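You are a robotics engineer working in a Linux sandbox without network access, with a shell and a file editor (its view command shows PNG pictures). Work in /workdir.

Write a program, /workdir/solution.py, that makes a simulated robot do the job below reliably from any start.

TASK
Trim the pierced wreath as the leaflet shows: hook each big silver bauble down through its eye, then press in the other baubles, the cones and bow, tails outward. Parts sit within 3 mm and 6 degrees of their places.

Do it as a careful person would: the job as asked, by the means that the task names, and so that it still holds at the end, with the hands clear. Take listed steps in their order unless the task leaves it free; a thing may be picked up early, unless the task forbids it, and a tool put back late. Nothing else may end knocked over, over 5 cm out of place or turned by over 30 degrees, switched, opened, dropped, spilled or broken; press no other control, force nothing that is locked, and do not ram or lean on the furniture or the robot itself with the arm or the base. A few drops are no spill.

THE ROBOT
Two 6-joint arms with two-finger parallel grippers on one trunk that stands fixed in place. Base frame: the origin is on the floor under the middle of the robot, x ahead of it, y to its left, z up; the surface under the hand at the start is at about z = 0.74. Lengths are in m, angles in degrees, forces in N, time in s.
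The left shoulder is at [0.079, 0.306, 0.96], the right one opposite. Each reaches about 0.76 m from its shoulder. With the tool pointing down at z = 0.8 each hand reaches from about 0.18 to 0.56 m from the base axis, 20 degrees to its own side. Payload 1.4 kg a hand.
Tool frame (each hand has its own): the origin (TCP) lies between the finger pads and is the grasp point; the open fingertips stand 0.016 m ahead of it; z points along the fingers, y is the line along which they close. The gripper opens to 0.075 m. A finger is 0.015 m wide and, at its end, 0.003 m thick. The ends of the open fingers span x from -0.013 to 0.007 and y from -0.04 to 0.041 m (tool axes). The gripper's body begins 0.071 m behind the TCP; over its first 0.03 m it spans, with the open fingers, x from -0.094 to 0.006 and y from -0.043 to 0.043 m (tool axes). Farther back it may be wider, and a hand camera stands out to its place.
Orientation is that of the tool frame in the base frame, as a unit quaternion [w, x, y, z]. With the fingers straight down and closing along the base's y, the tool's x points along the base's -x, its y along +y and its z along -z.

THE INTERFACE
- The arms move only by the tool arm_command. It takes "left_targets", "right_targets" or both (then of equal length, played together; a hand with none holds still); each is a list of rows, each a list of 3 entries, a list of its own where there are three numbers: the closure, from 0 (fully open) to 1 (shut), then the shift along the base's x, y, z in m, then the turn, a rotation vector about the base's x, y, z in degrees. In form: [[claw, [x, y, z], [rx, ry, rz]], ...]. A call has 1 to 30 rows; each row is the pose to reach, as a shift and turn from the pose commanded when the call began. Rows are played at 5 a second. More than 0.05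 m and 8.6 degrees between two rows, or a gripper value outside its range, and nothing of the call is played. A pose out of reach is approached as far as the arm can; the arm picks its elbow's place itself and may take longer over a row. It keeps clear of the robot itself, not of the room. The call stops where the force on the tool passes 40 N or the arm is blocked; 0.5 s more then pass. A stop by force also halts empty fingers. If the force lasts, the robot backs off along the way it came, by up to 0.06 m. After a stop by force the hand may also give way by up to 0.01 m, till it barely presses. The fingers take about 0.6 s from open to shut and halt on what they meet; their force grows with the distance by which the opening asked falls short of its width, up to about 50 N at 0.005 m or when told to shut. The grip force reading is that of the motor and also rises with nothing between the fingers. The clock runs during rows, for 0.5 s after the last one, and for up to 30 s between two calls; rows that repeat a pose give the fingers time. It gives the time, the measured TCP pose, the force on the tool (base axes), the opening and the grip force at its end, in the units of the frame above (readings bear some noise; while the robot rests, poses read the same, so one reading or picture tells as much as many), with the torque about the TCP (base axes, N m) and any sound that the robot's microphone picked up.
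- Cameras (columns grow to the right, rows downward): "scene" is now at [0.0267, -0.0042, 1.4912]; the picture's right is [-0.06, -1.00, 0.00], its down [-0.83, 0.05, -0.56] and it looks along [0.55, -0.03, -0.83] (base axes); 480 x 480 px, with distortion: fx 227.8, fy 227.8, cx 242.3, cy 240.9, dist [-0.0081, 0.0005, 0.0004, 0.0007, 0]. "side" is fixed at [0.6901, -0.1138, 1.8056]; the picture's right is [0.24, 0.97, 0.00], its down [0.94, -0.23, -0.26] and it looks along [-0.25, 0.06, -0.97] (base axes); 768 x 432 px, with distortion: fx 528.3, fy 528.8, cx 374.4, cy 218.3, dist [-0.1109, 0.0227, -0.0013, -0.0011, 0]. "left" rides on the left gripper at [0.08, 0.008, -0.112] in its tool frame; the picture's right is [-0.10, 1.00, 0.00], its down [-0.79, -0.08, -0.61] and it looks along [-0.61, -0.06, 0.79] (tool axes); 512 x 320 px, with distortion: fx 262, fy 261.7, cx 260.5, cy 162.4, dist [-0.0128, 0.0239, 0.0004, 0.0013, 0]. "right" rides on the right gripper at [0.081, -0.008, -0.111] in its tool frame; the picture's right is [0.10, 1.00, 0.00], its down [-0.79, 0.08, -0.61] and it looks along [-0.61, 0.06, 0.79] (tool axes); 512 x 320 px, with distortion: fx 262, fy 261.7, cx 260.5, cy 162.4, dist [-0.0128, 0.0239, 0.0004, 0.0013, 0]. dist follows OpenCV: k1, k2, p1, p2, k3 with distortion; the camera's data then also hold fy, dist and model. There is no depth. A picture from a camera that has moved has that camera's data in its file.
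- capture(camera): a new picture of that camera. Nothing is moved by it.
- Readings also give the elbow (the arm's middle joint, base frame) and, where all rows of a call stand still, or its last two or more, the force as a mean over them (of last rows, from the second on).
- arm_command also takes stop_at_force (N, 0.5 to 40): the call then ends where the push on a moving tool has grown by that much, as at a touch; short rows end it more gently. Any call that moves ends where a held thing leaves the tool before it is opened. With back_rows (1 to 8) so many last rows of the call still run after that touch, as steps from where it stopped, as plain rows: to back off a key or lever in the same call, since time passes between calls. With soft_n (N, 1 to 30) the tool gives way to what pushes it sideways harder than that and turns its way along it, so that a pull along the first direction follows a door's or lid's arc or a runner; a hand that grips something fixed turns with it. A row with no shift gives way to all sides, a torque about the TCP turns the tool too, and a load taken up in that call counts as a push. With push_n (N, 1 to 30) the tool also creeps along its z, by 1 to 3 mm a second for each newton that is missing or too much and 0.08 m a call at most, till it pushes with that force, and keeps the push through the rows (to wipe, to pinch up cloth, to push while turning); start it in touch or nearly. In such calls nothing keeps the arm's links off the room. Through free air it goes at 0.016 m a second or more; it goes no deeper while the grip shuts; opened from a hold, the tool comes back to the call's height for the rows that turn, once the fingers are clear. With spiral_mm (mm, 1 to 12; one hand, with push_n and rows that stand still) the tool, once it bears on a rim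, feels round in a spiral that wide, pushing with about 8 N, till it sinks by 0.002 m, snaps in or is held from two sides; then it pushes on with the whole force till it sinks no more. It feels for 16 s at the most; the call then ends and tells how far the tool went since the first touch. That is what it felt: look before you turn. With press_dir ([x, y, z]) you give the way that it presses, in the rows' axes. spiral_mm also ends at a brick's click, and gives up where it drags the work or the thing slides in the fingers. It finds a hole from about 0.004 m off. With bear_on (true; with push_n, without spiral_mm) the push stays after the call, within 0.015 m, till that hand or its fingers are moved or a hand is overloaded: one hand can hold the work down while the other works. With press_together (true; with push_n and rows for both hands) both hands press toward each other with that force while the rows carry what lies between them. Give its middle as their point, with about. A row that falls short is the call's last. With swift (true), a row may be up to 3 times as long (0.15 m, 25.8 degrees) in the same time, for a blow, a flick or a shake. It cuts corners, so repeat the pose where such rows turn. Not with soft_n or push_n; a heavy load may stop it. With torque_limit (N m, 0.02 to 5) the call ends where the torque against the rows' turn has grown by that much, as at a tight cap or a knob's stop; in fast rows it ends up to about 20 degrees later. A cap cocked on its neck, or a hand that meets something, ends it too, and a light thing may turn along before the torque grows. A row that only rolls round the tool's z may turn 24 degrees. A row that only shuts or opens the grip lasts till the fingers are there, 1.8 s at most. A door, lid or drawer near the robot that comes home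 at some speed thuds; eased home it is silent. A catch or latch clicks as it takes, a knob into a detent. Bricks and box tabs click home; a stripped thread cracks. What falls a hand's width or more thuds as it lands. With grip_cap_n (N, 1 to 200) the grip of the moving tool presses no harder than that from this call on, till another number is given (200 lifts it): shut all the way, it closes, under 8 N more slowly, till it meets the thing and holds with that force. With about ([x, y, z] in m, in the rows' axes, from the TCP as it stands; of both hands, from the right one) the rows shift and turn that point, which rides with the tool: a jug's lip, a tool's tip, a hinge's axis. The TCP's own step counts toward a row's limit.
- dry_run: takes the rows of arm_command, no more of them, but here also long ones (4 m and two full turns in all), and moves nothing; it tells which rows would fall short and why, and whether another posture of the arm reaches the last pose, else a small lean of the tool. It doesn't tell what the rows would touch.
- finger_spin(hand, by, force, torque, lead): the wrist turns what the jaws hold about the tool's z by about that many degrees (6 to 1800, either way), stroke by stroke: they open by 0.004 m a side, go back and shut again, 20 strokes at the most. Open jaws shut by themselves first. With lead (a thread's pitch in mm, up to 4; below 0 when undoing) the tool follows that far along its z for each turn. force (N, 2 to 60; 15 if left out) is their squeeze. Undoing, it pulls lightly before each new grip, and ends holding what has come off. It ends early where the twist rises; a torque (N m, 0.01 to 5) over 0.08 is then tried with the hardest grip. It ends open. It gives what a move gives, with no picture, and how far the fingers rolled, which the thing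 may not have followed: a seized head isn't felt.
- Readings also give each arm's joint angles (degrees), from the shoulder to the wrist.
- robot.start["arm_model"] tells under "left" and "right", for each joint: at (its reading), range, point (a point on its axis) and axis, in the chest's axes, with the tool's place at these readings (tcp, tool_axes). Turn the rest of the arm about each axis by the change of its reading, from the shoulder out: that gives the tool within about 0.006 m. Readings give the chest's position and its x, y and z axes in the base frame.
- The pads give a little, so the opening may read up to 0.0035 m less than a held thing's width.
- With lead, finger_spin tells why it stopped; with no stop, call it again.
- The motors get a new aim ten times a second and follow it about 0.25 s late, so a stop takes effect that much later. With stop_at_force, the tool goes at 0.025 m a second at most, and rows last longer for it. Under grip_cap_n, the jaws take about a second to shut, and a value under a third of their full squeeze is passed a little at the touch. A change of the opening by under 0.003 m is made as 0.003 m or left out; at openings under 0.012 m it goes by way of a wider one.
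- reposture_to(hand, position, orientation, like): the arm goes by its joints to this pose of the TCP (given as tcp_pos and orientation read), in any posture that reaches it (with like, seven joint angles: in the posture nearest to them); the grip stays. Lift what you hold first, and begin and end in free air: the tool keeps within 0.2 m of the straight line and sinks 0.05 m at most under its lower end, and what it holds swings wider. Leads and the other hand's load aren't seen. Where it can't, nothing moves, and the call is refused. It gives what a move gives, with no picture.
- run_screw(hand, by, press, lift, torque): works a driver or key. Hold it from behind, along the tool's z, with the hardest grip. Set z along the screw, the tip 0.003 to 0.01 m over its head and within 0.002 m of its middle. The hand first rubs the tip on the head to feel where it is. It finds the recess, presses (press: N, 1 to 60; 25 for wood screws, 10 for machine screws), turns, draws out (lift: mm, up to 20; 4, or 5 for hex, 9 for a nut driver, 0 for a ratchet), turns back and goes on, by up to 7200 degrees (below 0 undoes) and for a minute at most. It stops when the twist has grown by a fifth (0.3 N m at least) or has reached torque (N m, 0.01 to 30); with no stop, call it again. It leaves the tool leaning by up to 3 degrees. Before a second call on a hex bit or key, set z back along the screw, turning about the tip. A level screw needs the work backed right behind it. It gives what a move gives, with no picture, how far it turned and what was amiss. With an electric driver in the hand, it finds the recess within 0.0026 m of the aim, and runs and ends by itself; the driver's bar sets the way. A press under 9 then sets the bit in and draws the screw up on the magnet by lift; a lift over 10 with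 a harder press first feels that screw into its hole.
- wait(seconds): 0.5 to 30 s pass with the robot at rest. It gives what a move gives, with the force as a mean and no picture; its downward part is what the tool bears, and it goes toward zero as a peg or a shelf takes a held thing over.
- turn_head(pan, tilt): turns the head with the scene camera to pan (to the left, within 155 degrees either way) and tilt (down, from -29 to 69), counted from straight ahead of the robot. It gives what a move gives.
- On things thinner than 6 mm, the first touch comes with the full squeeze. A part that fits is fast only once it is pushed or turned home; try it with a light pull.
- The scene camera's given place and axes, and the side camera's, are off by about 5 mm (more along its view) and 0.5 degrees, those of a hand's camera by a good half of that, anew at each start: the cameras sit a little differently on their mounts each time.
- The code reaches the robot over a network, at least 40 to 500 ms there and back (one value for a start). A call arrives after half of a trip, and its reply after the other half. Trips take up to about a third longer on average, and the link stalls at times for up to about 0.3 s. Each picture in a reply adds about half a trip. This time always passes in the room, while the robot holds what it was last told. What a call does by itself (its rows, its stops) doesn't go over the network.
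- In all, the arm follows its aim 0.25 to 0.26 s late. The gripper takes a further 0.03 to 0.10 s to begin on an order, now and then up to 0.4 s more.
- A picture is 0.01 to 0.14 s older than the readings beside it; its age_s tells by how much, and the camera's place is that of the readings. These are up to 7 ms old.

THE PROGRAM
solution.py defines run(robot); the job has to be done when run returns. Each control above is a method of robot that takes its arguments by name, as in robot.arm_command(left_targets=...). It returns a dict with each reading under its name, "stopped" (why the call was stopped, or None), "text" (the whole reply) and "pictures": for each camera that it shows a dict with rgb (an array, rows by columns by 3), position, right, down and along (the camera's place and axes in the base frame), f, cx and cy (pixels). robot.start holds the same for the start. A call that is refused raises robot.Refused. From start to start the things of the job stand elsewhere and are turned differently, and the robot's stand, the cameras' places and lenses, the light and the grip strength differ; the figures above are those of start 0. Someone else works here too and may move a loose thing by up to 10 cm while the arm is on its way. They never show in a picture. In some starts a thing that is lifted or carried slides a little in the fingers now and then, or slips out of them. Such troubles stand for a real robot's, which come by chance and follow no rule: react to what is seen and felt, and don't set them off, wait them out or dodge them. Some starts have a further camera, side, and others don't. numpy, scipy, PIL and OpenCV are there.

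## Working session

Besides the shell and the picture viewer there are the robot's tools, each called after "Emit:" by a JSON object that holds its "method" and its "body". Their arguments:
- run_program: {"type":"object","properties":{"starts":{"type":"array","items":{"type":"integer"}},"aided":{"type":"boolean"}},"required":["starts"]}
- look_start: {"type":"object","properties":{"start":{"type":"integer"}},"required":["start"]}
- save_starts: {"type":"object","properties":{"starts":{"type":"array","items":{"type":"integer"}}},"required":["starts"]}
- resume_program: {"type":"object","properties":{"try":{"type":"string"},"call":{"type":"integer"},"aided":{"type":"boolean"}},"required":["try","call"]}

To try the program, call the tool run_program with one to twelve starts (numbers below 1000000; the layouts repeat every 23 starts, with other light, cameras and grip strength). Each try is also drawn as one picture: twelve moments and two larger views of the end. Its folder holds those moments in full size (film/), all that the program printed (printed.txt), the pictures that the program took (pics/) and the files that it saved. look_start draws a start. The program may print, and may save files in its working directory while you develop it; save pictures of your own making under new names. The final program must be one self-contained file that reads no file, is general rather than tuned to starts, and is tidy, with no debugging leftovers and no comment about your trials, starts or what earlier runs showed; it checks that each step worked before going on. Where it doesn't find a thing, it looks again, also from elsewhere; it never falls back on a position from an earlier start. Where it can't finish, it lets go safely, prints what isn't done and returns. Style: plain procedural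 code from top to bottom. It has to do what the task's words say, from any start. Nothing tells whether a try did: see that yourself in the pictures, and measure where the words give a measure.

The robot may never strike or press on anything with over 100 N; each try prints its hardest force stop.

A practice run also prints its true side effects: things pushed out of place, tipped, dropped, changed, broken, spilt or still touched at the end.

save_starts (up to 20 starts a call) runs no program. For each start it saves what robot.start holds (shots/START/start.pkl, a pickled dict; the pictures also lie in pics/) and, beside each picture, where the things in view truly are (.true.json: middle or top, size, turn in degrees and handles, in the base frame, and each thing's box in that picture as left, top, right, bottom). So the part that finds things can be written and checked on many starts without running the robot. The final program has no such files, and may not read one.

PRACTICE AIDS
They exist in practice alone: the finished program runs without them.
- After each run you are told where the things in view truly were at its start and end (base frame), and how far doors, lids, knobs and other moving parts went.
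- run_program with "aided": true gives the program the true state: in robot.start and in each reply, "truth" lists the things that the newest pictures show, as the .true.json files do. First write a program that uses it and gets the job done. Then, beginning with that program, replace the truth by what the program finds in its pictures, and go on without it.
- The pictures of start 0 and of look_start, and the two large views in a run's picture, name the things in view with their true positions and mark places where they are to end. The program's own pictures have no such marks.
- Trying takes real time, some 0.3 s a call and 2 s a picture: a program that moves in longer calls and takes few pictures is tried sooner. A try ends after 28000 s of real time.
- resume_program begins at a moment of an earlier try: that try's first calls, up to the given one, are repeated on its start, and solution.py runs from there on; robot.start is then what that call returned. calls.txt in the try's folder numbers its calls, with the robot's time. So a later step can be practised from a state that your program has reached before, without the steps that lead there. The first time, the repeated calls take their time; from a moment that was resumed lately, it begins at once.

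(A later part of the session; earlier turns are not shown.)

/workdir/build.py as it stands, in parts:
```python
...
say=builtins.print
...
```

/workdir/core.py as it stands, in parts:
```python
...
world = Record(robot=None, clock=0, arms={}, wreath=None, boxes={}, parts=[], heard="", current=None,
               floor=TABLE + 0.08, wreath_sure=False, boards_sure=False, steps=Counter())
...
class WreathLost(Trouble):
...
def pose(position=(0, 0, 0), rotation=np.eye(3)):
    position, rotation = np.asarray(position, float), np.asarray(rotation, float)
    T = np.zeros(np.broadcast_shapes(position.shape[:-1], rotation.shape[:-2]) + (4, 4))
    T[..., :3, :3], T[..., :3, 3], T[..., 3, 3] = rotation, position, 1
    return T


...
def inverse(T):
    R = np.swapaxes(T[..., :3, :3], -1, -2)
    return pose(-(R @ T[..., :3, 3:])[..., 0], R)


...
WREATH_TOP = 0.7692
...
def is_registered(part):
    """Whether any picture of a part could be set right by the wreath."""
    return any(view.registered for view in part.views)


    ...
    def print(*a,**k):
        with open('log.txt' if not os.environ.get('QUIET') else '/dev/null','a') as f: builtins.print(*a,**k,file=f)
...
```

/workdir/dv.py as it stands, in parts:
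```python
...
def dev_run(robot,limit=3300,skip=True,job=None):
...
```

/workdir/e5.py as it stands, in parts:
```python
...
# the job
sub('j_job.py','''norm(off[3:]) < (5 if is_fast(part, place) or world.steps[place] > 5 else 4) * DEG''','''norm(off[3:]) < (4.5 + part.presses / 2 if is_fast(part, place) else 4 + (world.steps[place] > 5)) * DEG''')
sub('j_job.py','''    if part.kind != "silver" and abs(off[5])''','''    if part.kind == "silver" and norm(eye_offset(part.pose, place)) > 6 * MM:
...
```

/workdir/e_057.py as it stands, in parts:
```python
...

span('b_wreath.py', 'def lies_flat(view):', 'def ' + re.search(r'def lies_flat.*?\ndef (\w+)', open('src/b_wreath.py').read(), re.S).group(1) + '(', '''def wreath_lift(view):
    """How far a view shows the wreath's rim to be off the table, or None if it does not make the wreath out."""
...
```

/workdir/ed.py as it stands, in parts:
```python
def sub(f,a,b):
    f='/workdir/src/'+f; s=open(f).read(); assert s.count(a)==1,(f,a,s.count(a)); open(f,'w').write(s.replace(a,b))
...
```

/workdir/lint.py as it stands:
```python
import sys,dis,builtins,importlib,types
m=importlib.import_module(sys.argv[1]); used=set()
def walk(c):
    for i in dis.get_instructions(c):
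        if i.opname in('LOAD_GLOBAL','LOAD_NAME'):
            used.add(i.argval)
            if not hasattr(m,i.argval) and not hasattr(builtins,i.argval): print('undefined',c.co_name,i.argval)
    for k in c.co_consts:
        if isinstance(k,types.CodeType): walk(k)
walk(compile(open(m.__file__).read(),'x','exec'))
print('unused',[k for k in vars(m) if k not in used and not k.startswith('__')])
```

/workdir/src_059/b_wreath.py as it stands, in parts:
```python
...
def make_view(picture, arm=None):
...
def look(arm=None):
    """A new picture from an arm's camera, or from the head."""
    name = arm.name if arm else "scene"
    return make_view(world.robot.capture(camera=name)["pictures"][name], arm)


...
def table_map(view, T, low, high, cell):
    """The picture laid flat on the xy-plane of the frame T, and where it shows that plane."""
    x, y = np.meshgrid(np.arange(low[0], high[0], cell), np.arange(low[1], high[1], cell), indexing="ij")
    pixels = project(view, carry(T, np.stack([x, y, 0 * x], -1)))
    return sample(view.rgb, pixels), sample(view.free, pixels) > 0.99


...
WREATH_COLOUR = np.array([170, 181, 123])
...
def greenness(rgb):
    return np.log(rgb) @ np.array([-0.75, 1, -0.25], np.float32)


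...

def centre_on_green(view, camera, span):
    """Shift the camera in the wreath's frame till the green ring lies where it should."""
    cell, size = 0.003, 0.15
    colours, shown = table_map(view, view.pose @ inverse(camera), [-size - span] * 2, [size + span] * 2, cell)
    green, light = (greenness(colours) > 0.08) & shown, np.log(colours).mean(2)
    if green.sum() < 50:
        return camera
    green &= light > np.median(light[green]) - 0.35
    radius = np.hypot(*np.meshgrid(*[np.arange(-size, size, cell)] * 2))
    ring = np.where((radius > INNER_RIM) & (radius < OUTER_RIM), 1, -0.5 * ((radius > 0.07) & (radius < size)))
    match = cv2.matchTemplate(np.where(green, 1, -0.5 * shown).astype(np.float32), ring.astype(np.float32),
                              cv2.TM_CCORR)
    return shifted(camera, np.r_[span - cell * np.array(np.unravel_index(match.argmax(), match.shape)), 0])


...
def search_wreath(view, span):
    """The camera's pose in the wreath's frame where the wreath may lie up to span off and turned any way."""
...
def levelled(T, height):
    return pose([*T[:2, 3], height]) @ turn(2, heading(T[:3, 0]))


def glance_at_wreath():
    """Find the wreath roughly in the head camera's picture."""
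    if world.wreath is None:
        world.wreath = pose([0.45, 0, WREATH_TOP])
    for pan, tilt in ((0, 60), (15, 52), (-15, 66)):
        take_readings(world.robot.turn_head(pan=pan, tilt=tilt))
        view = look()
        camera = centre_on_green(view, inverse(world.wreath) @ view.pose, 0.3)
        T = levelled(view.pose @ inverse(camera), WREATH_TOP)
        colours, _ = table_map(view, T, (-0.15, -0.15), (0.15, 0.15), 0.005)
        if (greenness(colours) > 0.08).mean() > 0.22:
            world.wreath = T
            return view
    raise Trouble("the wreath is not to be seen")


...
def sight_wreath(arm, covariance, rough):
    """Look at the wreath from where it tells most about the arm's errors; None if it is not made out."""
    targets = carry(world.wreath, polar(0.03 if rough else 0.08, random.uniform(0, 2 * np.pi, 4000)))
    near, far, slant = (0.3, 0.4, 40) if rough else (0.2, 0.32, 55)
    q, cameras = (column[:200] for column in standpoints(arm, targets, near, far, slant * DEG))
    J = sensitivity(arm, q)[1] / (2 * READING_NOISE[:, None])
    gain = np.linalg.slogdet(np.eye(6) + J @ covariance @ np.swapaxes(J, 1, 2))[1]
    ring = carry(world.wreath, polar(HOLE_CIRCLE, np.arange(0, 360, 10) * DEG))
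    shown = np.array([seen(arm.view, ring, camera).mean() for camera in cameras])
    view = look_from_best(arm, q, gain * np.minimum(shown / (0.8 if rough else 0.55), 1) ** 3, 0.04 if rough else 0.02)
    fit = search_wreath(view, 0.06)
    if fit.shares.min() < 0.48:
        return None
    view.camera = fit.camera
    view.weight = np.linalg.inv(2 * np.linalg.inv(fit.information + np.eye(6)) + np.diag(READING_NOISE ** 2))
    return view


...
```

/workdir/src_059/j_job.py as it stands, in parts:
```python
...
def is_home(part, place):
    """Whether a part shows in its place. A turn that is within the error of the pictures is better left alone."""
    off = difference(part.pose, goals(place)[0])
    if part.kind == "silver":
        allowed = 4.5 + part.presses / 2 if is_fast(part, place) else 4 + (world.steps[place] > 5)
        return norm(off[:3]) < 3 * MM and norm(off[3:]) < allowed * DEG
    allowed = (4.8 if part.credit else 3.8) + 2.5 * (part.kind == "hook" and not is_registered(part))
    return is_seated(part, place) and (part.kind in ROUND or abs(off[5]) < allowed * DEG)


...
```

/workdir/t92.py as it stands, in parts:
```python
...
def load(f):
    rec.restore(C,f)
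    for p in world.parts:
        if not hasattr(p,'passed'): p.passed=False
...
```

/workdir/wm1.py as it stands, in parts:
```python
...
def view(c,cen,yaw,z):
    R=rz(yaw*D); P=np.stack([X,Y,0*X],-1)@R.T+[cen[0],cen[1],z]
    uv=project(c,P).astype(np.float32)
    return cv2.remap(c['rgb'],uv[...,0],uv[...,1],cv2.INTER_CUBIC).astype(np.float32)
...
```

```bash
cd /workdir && cat > e_060.py <<'EOF'
from ed import *
sub('b_wreath.py', "def centre_on_green(view, camera, span):", '''def greened(view, span):
    """A copy of a view in which the bare wreath, the greenest wide thing within span, shows green even in warm light."""
    colours, shown = table_map(view, world.wreath, (-span, -span), (span, span), 0.004)
    lack = greenness(WREATH_COLOUR) - np.percentile(np.append(greenness(colours)[shown], 0), 96)
    return Record(**{**vars(view), "rgb": view.rgb * np.float32([1, np.exp(np.clip(lack, 0, 0.12)), 1])})


def centre_on_green(view, camera, span):''')
sub('b_wreath.py', '''        view = look()
        camera = centre_on_green(''', '''        view = greened(look(), 0.3)
        camera = centre_on_green(''')
sub('b_wreath.py', "    fit = search_wreath(view, 0.06)\n", "    fit = search_wreath(greened(view, 0.2), 0.06)\n")
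sub('j_job.py', '''    allowed = (4.8 if part.credit else 3.8) + 2.5 * (part.kind == "hook" and not is_registered(part))
''', '''    vague = part.kind == "hook" and not is_registered(part)
    allowed = 4.8 + 2 * vague if part.credit else 3.8 + 0.7 * vague
''')
EOF
python3 e_060.py && python3 build.py && python3 lint.py core && cat > t97.py <<'EOF'
from dv import *
import glob,json
for d in sorted(glob.glob('runs/05[689]_start*')):
    sc=sorted([f for f in glob.glob(d+'/pics/0[0-9][0-9]_scene.png') if '/000_' not in f])
    j=json.load(open(sc[0][:-4]+'.json')); j['rgb']=cv2.imread(sc[0])[...,::-1]; out=[]
    for fix in (0,1):
        world.wreath=pose([0.45,0,WREATH_TOP]); v=make_view(j); v=greened(v,.3) if fix else v
        cam=centre_on_green(v,inverse(world.wreath)@v.pose,.3); T=levelled(v.pose@inverse(cam),WREATH_TOP)
        c,_=table_map(v,T,(-.15,-.15),(.15,.15),.005); out.append('%s %.2f'%(np.round(T[:2,3]*1e3),(greenness(c)>.08).mean()))
    say(d[9:],*out,v.rgb.dtype)
EOF
python3 t97.py; cat > solution.py <<'EOF'
import sys
sys.path.insert(0, '/workdir')
import dv
def run(robot):
    dv.dev_run(robot, limit=1000, skip=False)
EOF
```

```text
unused ['run', 'say']
start72 [528.  -6.] 0.38 [528.  -6.] 0.42 float32
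start74 [465. -69.] 0.42 [465. -69.] 0.42 float32
start75 [501.  78.] 0.43 [501.  78.] 0.43 float32
start76 [471. -57.] 0.42 [471. -57.] 0.43 float32
start77 [525.  39.] 0.43 [528.  39.] 0.44 float32
start78 [423.  84.] 0.44 [423.  84.] 0.44 float32
start79 [417. -54.] 0.41 [417. -54.] 0.42 float32
start80 [513.  -6.] 0.40 [513.  -6.] 0.42 float32
start81 [408.  33.] 0.44 [408.  33.] 0.44 float32
start85 [378. -12.] 0.42 [378. -12.] 0.44 float32
start90 [513. -57.] 0.44 [513. -57.] 0.44 float32
start91 [465.  57.] 0.44 [465.  57.] 0.44 float32
start100 [522.  36.] 0.40 [522.  36.] 0.43 float32
start101 [426.  93.] 0.38 [429.  93.] 0.45 float32
start102 [414. -54.] 0.39 [414. -54.] 0.43 float32
start103 [522.  -9.] 0.42 [522.  -9.] 0.44 float32
start104 [417.  42.] 0.40 [417.  42.] 0.44 float32
start99 [465. -60.] 0.43 [465. -60.] 0.43 float32
start106 [513. 159.] 0.39 [513. 159.] 0.44 float32
start107 [420.  87.] 0.44 [420.  87.] 0.44 float32
start108 [378. -15.] 0.22 [378. -15.] 0.45 float32
start109 [417.   6.] 0.18 [417.   6.] 0.41 float32
start110 [426.  90.] 0.42 [426.  90.] 0.43 float32
start111 [507.  90.] 0.41 [507.  90.] 0.43 float32
```

Emit:
{"method": "run_program", "body": {"starts": [108,109], "aided": true}}

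```text
start 108: the program ran to its end; ended at 1029 s after 460 calls; force stops 0; side effects: none; picture: runs/060_start108/film.png
truly, at the start (base frame, m): pierced wreath middle [0.373, -0.015, 0.756], turned -3.0 degrees; big eyed bauble middle [0.301, 0.325, 0.786], turned -149.0 degrees; big eyed bauble middle [0.376, 0.325, 0.786], turned -149.0 degrees; big eyed bauble middle [0.451, 0.325, 0.786], turned -149.0 degrees; beaded wreath hook middle [0.215, 0.288, 0.744], turned 72.0 degrees; capless red bauble middle [0.28, -0.266, 0.782], turned -90.0 degrees; capless gold bauble middle [0.28, -0.338, 0.782], turned -90.0 degrees; beaded wreath hook middle [0.578, 0.282, 0.744], turned -16.0 degrees; capless red bauble middle [0.603, -0.356, 0.758], turned 31.0 degrees; capless gold bauble middle [0.312, -0.205, 0.758], turned 129.0 degrees; beaded wreath hook middle [0.503, 0.191, 0.744], turned -111.0 degrees; capless red bauble middle [0.386, -0.412, 0.758], turned 63.0 degrees; capless gold bauble middle [0.489, -0.395, 0.758], turned 146.0 degrees; stemmed pine cone middle [0.292, -0.392, 0.753], turned 81.0 degrees; stemmed pine cone middle [0.275, -0.435, 0.753], turned -101.0 degrees; velvet bow middle [0.51, -0.302, 0.77], turned -90.0 degrees
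truly, at the end (base frame, m): pierced wreath middle [0.373, -0.015, 0.756], turned -3.0 degrees; big eyed bauble middle [0.27, -0.055, 0.788], turned -164.0 degrees; big eyed bauble middle [0.385, 0.096, 0.788], turned -91.0 degrees; big eyed bauble middle [0.472, -0.065, 0.788], turned 162.0 degrees; beaded wreath hook middle [0.396, -0.041, 0.744], turned 55.0 degrees; capless red bauble middle [0.28, -0.266, 0.782], turned -90.0 degrees; capless gold bauble middle [0.28, -0.338, 0.782], turned -90.0 degrees; beaded wreath hook middle [0.578, 0.282, 0.744], turned -16.0 degrees; capless red bauble middle [0.603, -0.356, 0.758], turned 31.0 degrees; capless gold bauble middle [0.312, -0.205, 0.758], turned 129.0 degrees; beaded wreath hook middle [0.478, -0.031, 0.769], turned -3.0 degrees; capless red bauble middle [0.386, -0.412, 0.758], turned 63.0 degrees; capless gold bauble middle [0.489, -0.395, 0.758], turned 146.0 degrees; stemmed pine cone middle [0.292, -0.392, 0.753], turned 81.0 degrees; stemmed pine cone middle [0.275, -0.435, 0.753], turned -101.0 degrees; velvet bow middle [0.51, -0.302, 0.77], turned -90.0 degrees
TIME UP
t 1029 unfilled [4, 5, 6, 7, 8, 9, 10, 11, 12, 13, 14] steps [2, 2, 2, 3, 3, 0, 0, 0, 0, 0, 0, 0, 0, 0, 0]
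bad []

start 109: the program ran to its end; ended at 1018 s after 486 calls; force stops 0; side effects: none; picture: runs/060_start109/film.png
truly, at the start (base frame, m): pierced wreath middle [0.411, 0.006, 0.756], turned -88.0 degrees; big eyed bauble middle [0.296, 0.31, 0.786], turned -149.0 degrees; big eyed bauble middle [0.371, 0.31, 0.786], turned -149.0 degrees; big eyed bauble middle [0.446, 0.31, 0.786], turned -149.0 degrees; beaded wreath hook middle [0.555, 0.201, 0.744], turned -94.0 degrees; capless red bauble middle [0.283, -0.253, 0.782], turned -88.0 degrees; capless gold bauble middle [0.343, -0.435, 0.758], turned 100.0 degrees; beaded wreath hook middle [0.328, 0.389, 0.744], turned -12.0 degrees; capless red bauble middle [0.501, -0.376, 0.759], turned 146.0 degrees; capless gold bauble middle [0.348, -0.323, 0.782], turned -88.0 degrees; beaded wreath hook middle [0.228, 0.335, 0.744], turned -56.0 degrees; capless red bauble middle [0.393, -0.18, 0.758], turned 88.0 degrees; capless gold bauble middle [0.397, -0.401, 0.758], turned 136.0 degrees; stemmed pine cone middle [0.227, -0.258, 0.753], turned 8.0 degrees; stemmed pine cone middle [0.466, -0.318, 0.778], turned -88.0 degrees; velvet bow middle [0.655, -0.294, 0.754], turned 148.0 degrees
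truly, at the end (base frame, m): pierced wreath middle [0.411, 0.006, 0.756], turned -88.0 degrees; big eyed bauble middle [0.362, 0.105, 0.788], turned 108.0 degrees; big eyed bauble middle [0.369, -0.097, 0.788], turned 73.0 degrees; big eyed bauble middle [0.521, 0.004, 0.788], turned -175.0 degrees; beaded wreath hook middle [0.404, -0.1, 0.769], turned -88.0 degrees; capless red bauble middle [0.283, -0.253, 0.782], turned -88.0 degrees; capless gold bauble middle [0.343, -0.435, 0.758], turned 100.0 degrees; beaded wreath hook middle [0.396, 0.12, 0.778], turned -93.0 degrees; capless red bauble middle [0.501, -0.376, 0.759], turned 146.0 degrees; capless gold bauble middle [0.348, -0.323, 0.782], turned -88.0 degrees; beaded wreath hook middle [0.228, 0.335, 0.744], turned -56.0 degrees; capless red bauble middle [0.393, -0.18, 0.758], turned 88.0 degrees; capless gold bauble middle [0.397, -0.401, 0.758], turned 136.0 degrees; stemmed pine cone middle [0.227, -0.258, 0.753], turned 8.0 degrees; stemmed pine cone middle [0.466, -0.318, 0.778], turned -88.0 degrees; velvet bow middle [0.655, -0.294, 0.754], turned 148.0 degrees
TIME UP
t 1018 unfilled [4, 5, 6, 7, 8, 9, 10, 11, 12, 13, 14] steps [2, 2, 2, 4, 3, 0, 0, 0, 0, 0, 0, 0, 0, 0, 0]
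bad []
```

```bash
cd /workdir && python3 build.py final && python3 lint.py solution; cp solution.py final_060.py; for s in 108 109; do grep "^STEP\|^[a-z]" runs/060_start$s/log.txt | cut -c1-80 | tr '\n' ';'; echo; done
```

```text
unused ['run']
STEP place 0 n 137 t 341;STEP place 0 n 176 t 423;STEP place 1 n 185 t 445;STEP place 1 n 214 t 505;STEP place 2 n 219 t 515;STEP place 2 n 249 t 576;STEP place 3 n 254 t 587;STEP place 3 n 287 t 659;STEP place 3 n 336 t 764;STEP place 4 n 343 t 785;STEP place 4 n 408 t 908;STEP place 4 n 440 t 981;
STEP place 0 n 140 t 316;STEP place 0 n 177 t 392;STEP place 1 n 184 t 402;STEP place 1 n 223 t 481;STEP place 2 n 228 t 490;STEP place 2 n 268 t 563;STEP place 3 n 274 t 576;no free way for the right arm;STEP place 3 n 296 t 631;STEP place 3 n 311 t 663;STEP place 3 n 346 t 749;STEP place 4 n 353 t 766;the hook part was not gripped as planned;STEP place 4 n 403 t 858;STEP place 4 n 444 t 934;
```

```bash
cd /workdir && diff final_059.py solution.py; python3 -c "import solution; print(solution.run)"; grep -c "" solution.py; grep -n "dev_\|truth\|#D\|open(\|pickle" solution.py; ls runs/059_start107/film | tail -4
```

```text
754a755,761
> def greened(view, span):
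>     """A copy of a view in which the bare wreath, the greenest wide thing within span, shows green even in warm light."""
>     colours, shown = table_map(view, world.wreath, (-span, -span), (span, span), 0.004)
>     lack = greenness(WREATH_COLOUR) - np.percentile(np.append(greenness(colours)[shown], 0), 96)
>     return Record(**{**vars(view), "rgb": view.rgb * np.float32([1, np.exp(np.clip(lack, 0, 0.12)), 1])})
> 
> 
809c816
<         view = look()
---
>         view = greened(look(), 0.3)
900c907
<     fit = search_wreath(view, 0.06)
---
>     fit = search_wreath(greened(view, 0.2), 0.06)
3121c3128,3129
<     allowed = (4.8 if part.credit else 3.8) + 2.5 * (part.kind == "hook" and not is_registered(part))
---
>     vague = part.kind == "hook" and not is_registered(part)
>     allowed = 4.8 + 2 * vague if part.credit else 3.8 + 0.7 * vague
<function run at 0x7fcce79a5120>
3370
08_1727s.png
09_2126s.png
10_2759s.png
11_3047s.png
```

View /workdir/runs/059_start107/film.png

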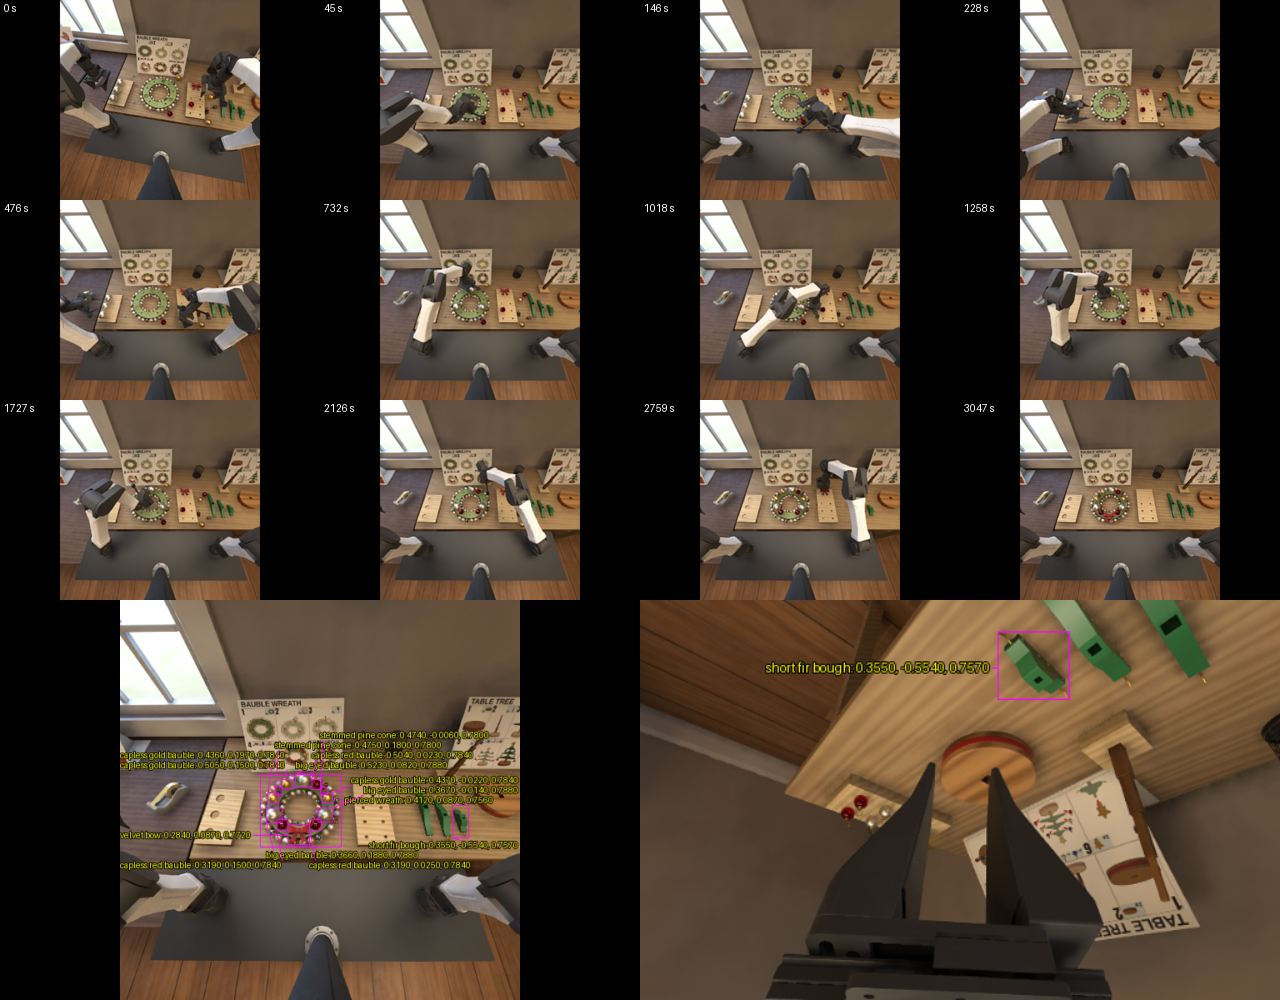

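```bash
cd /workdir && python3 - <<'EOF'
import cv2,glob,numpy as np
rows=[]
for s,sl in ((107,slice(-14,-2)),(106,slice(-4,None))):
    P=sorted([f for f in glob.glob(f'runs/059_start{s}/pics/*.png') if 'scene' not in f],key=lambda f:int(f.split('/')[-1].split('_')[0]))[sl]
    I=[cv2.resize(cv2.imread(f)[:220,86:426],(476,308),interpolation=cv2.INTER_CUBIC) for f in P]
    rows+=[np.hstack(I[k:k+4]) for k in range(0,len(I),4)]
cv2.imwrite('v/end.png',np.vstack(rows))
EOF
```

```text
(no output)
```

View /workdir/v/end.png

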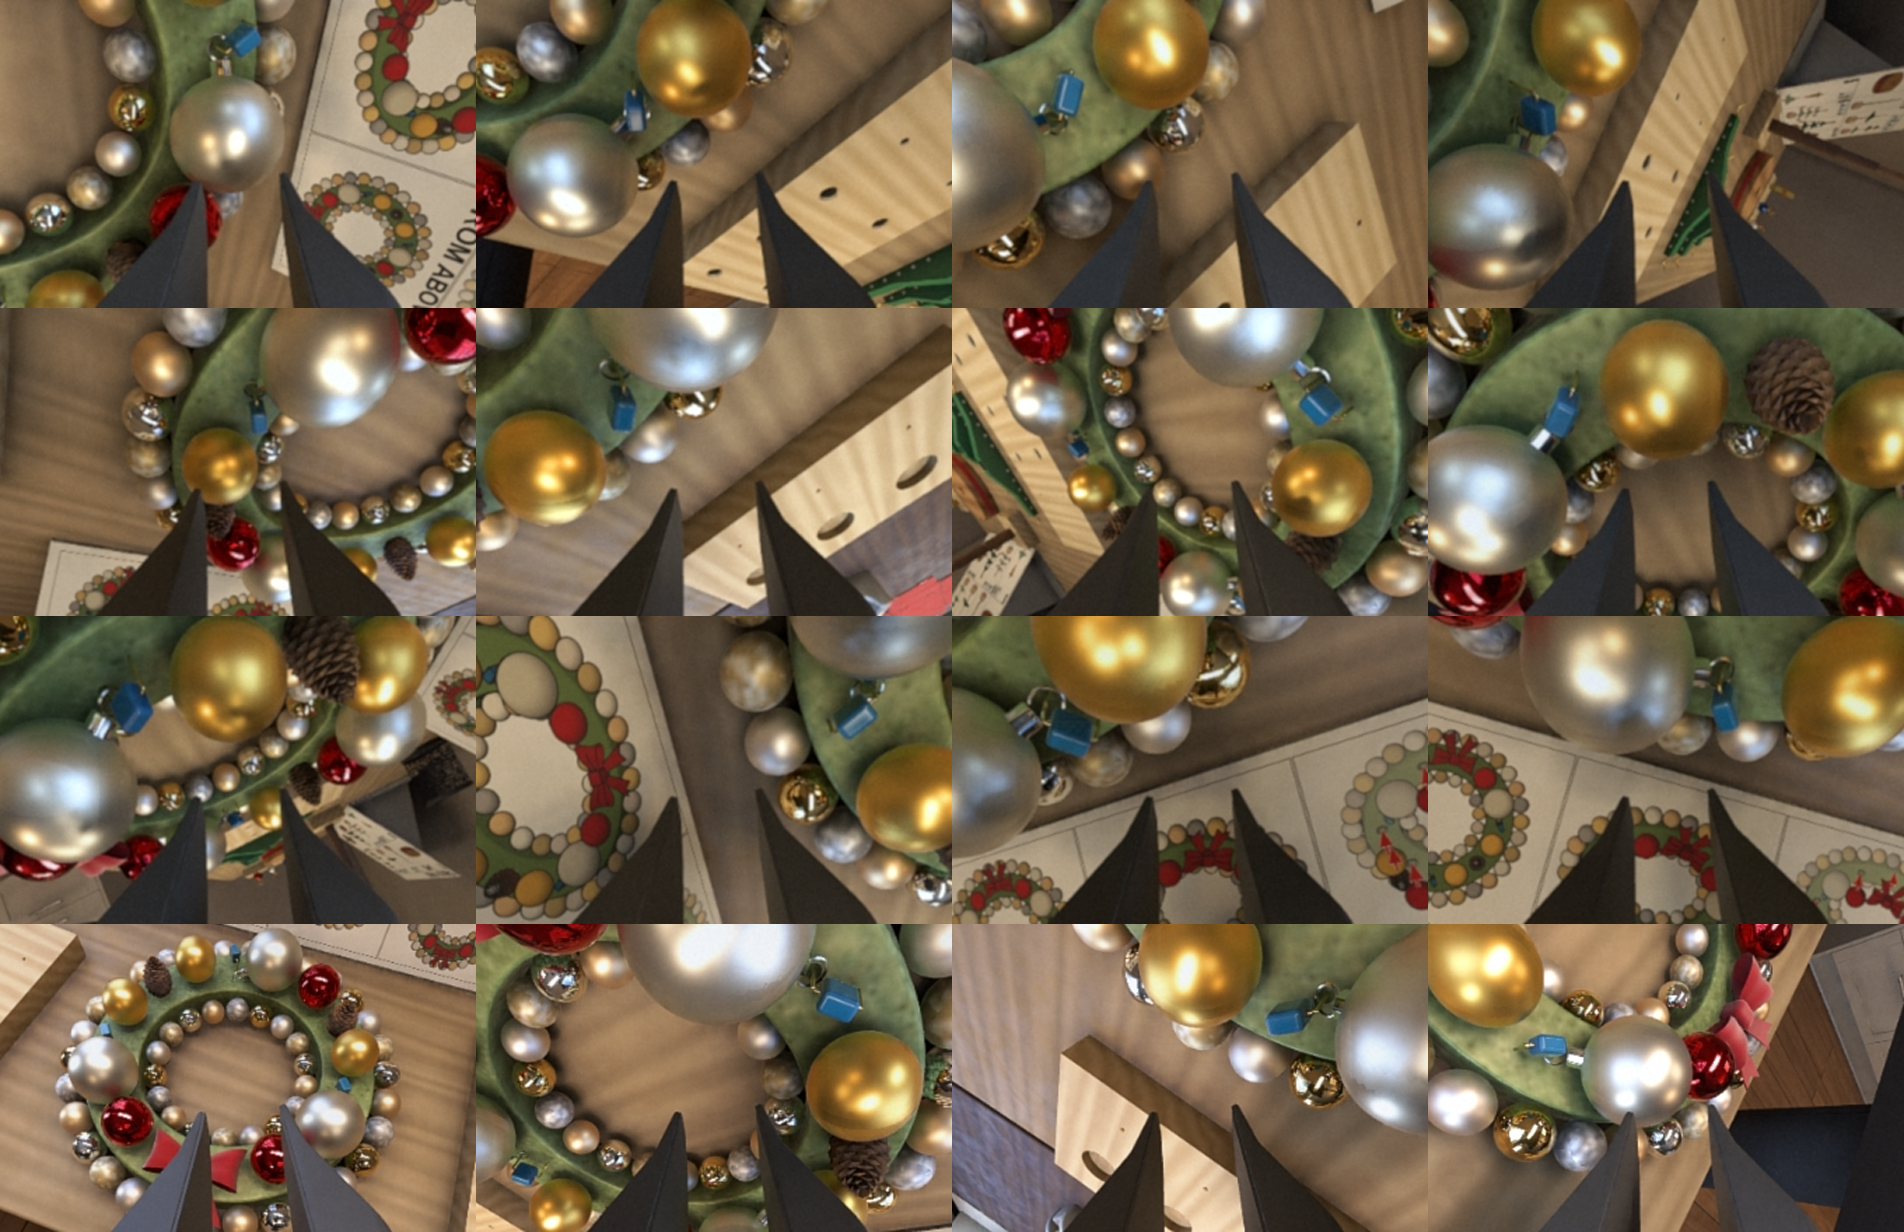

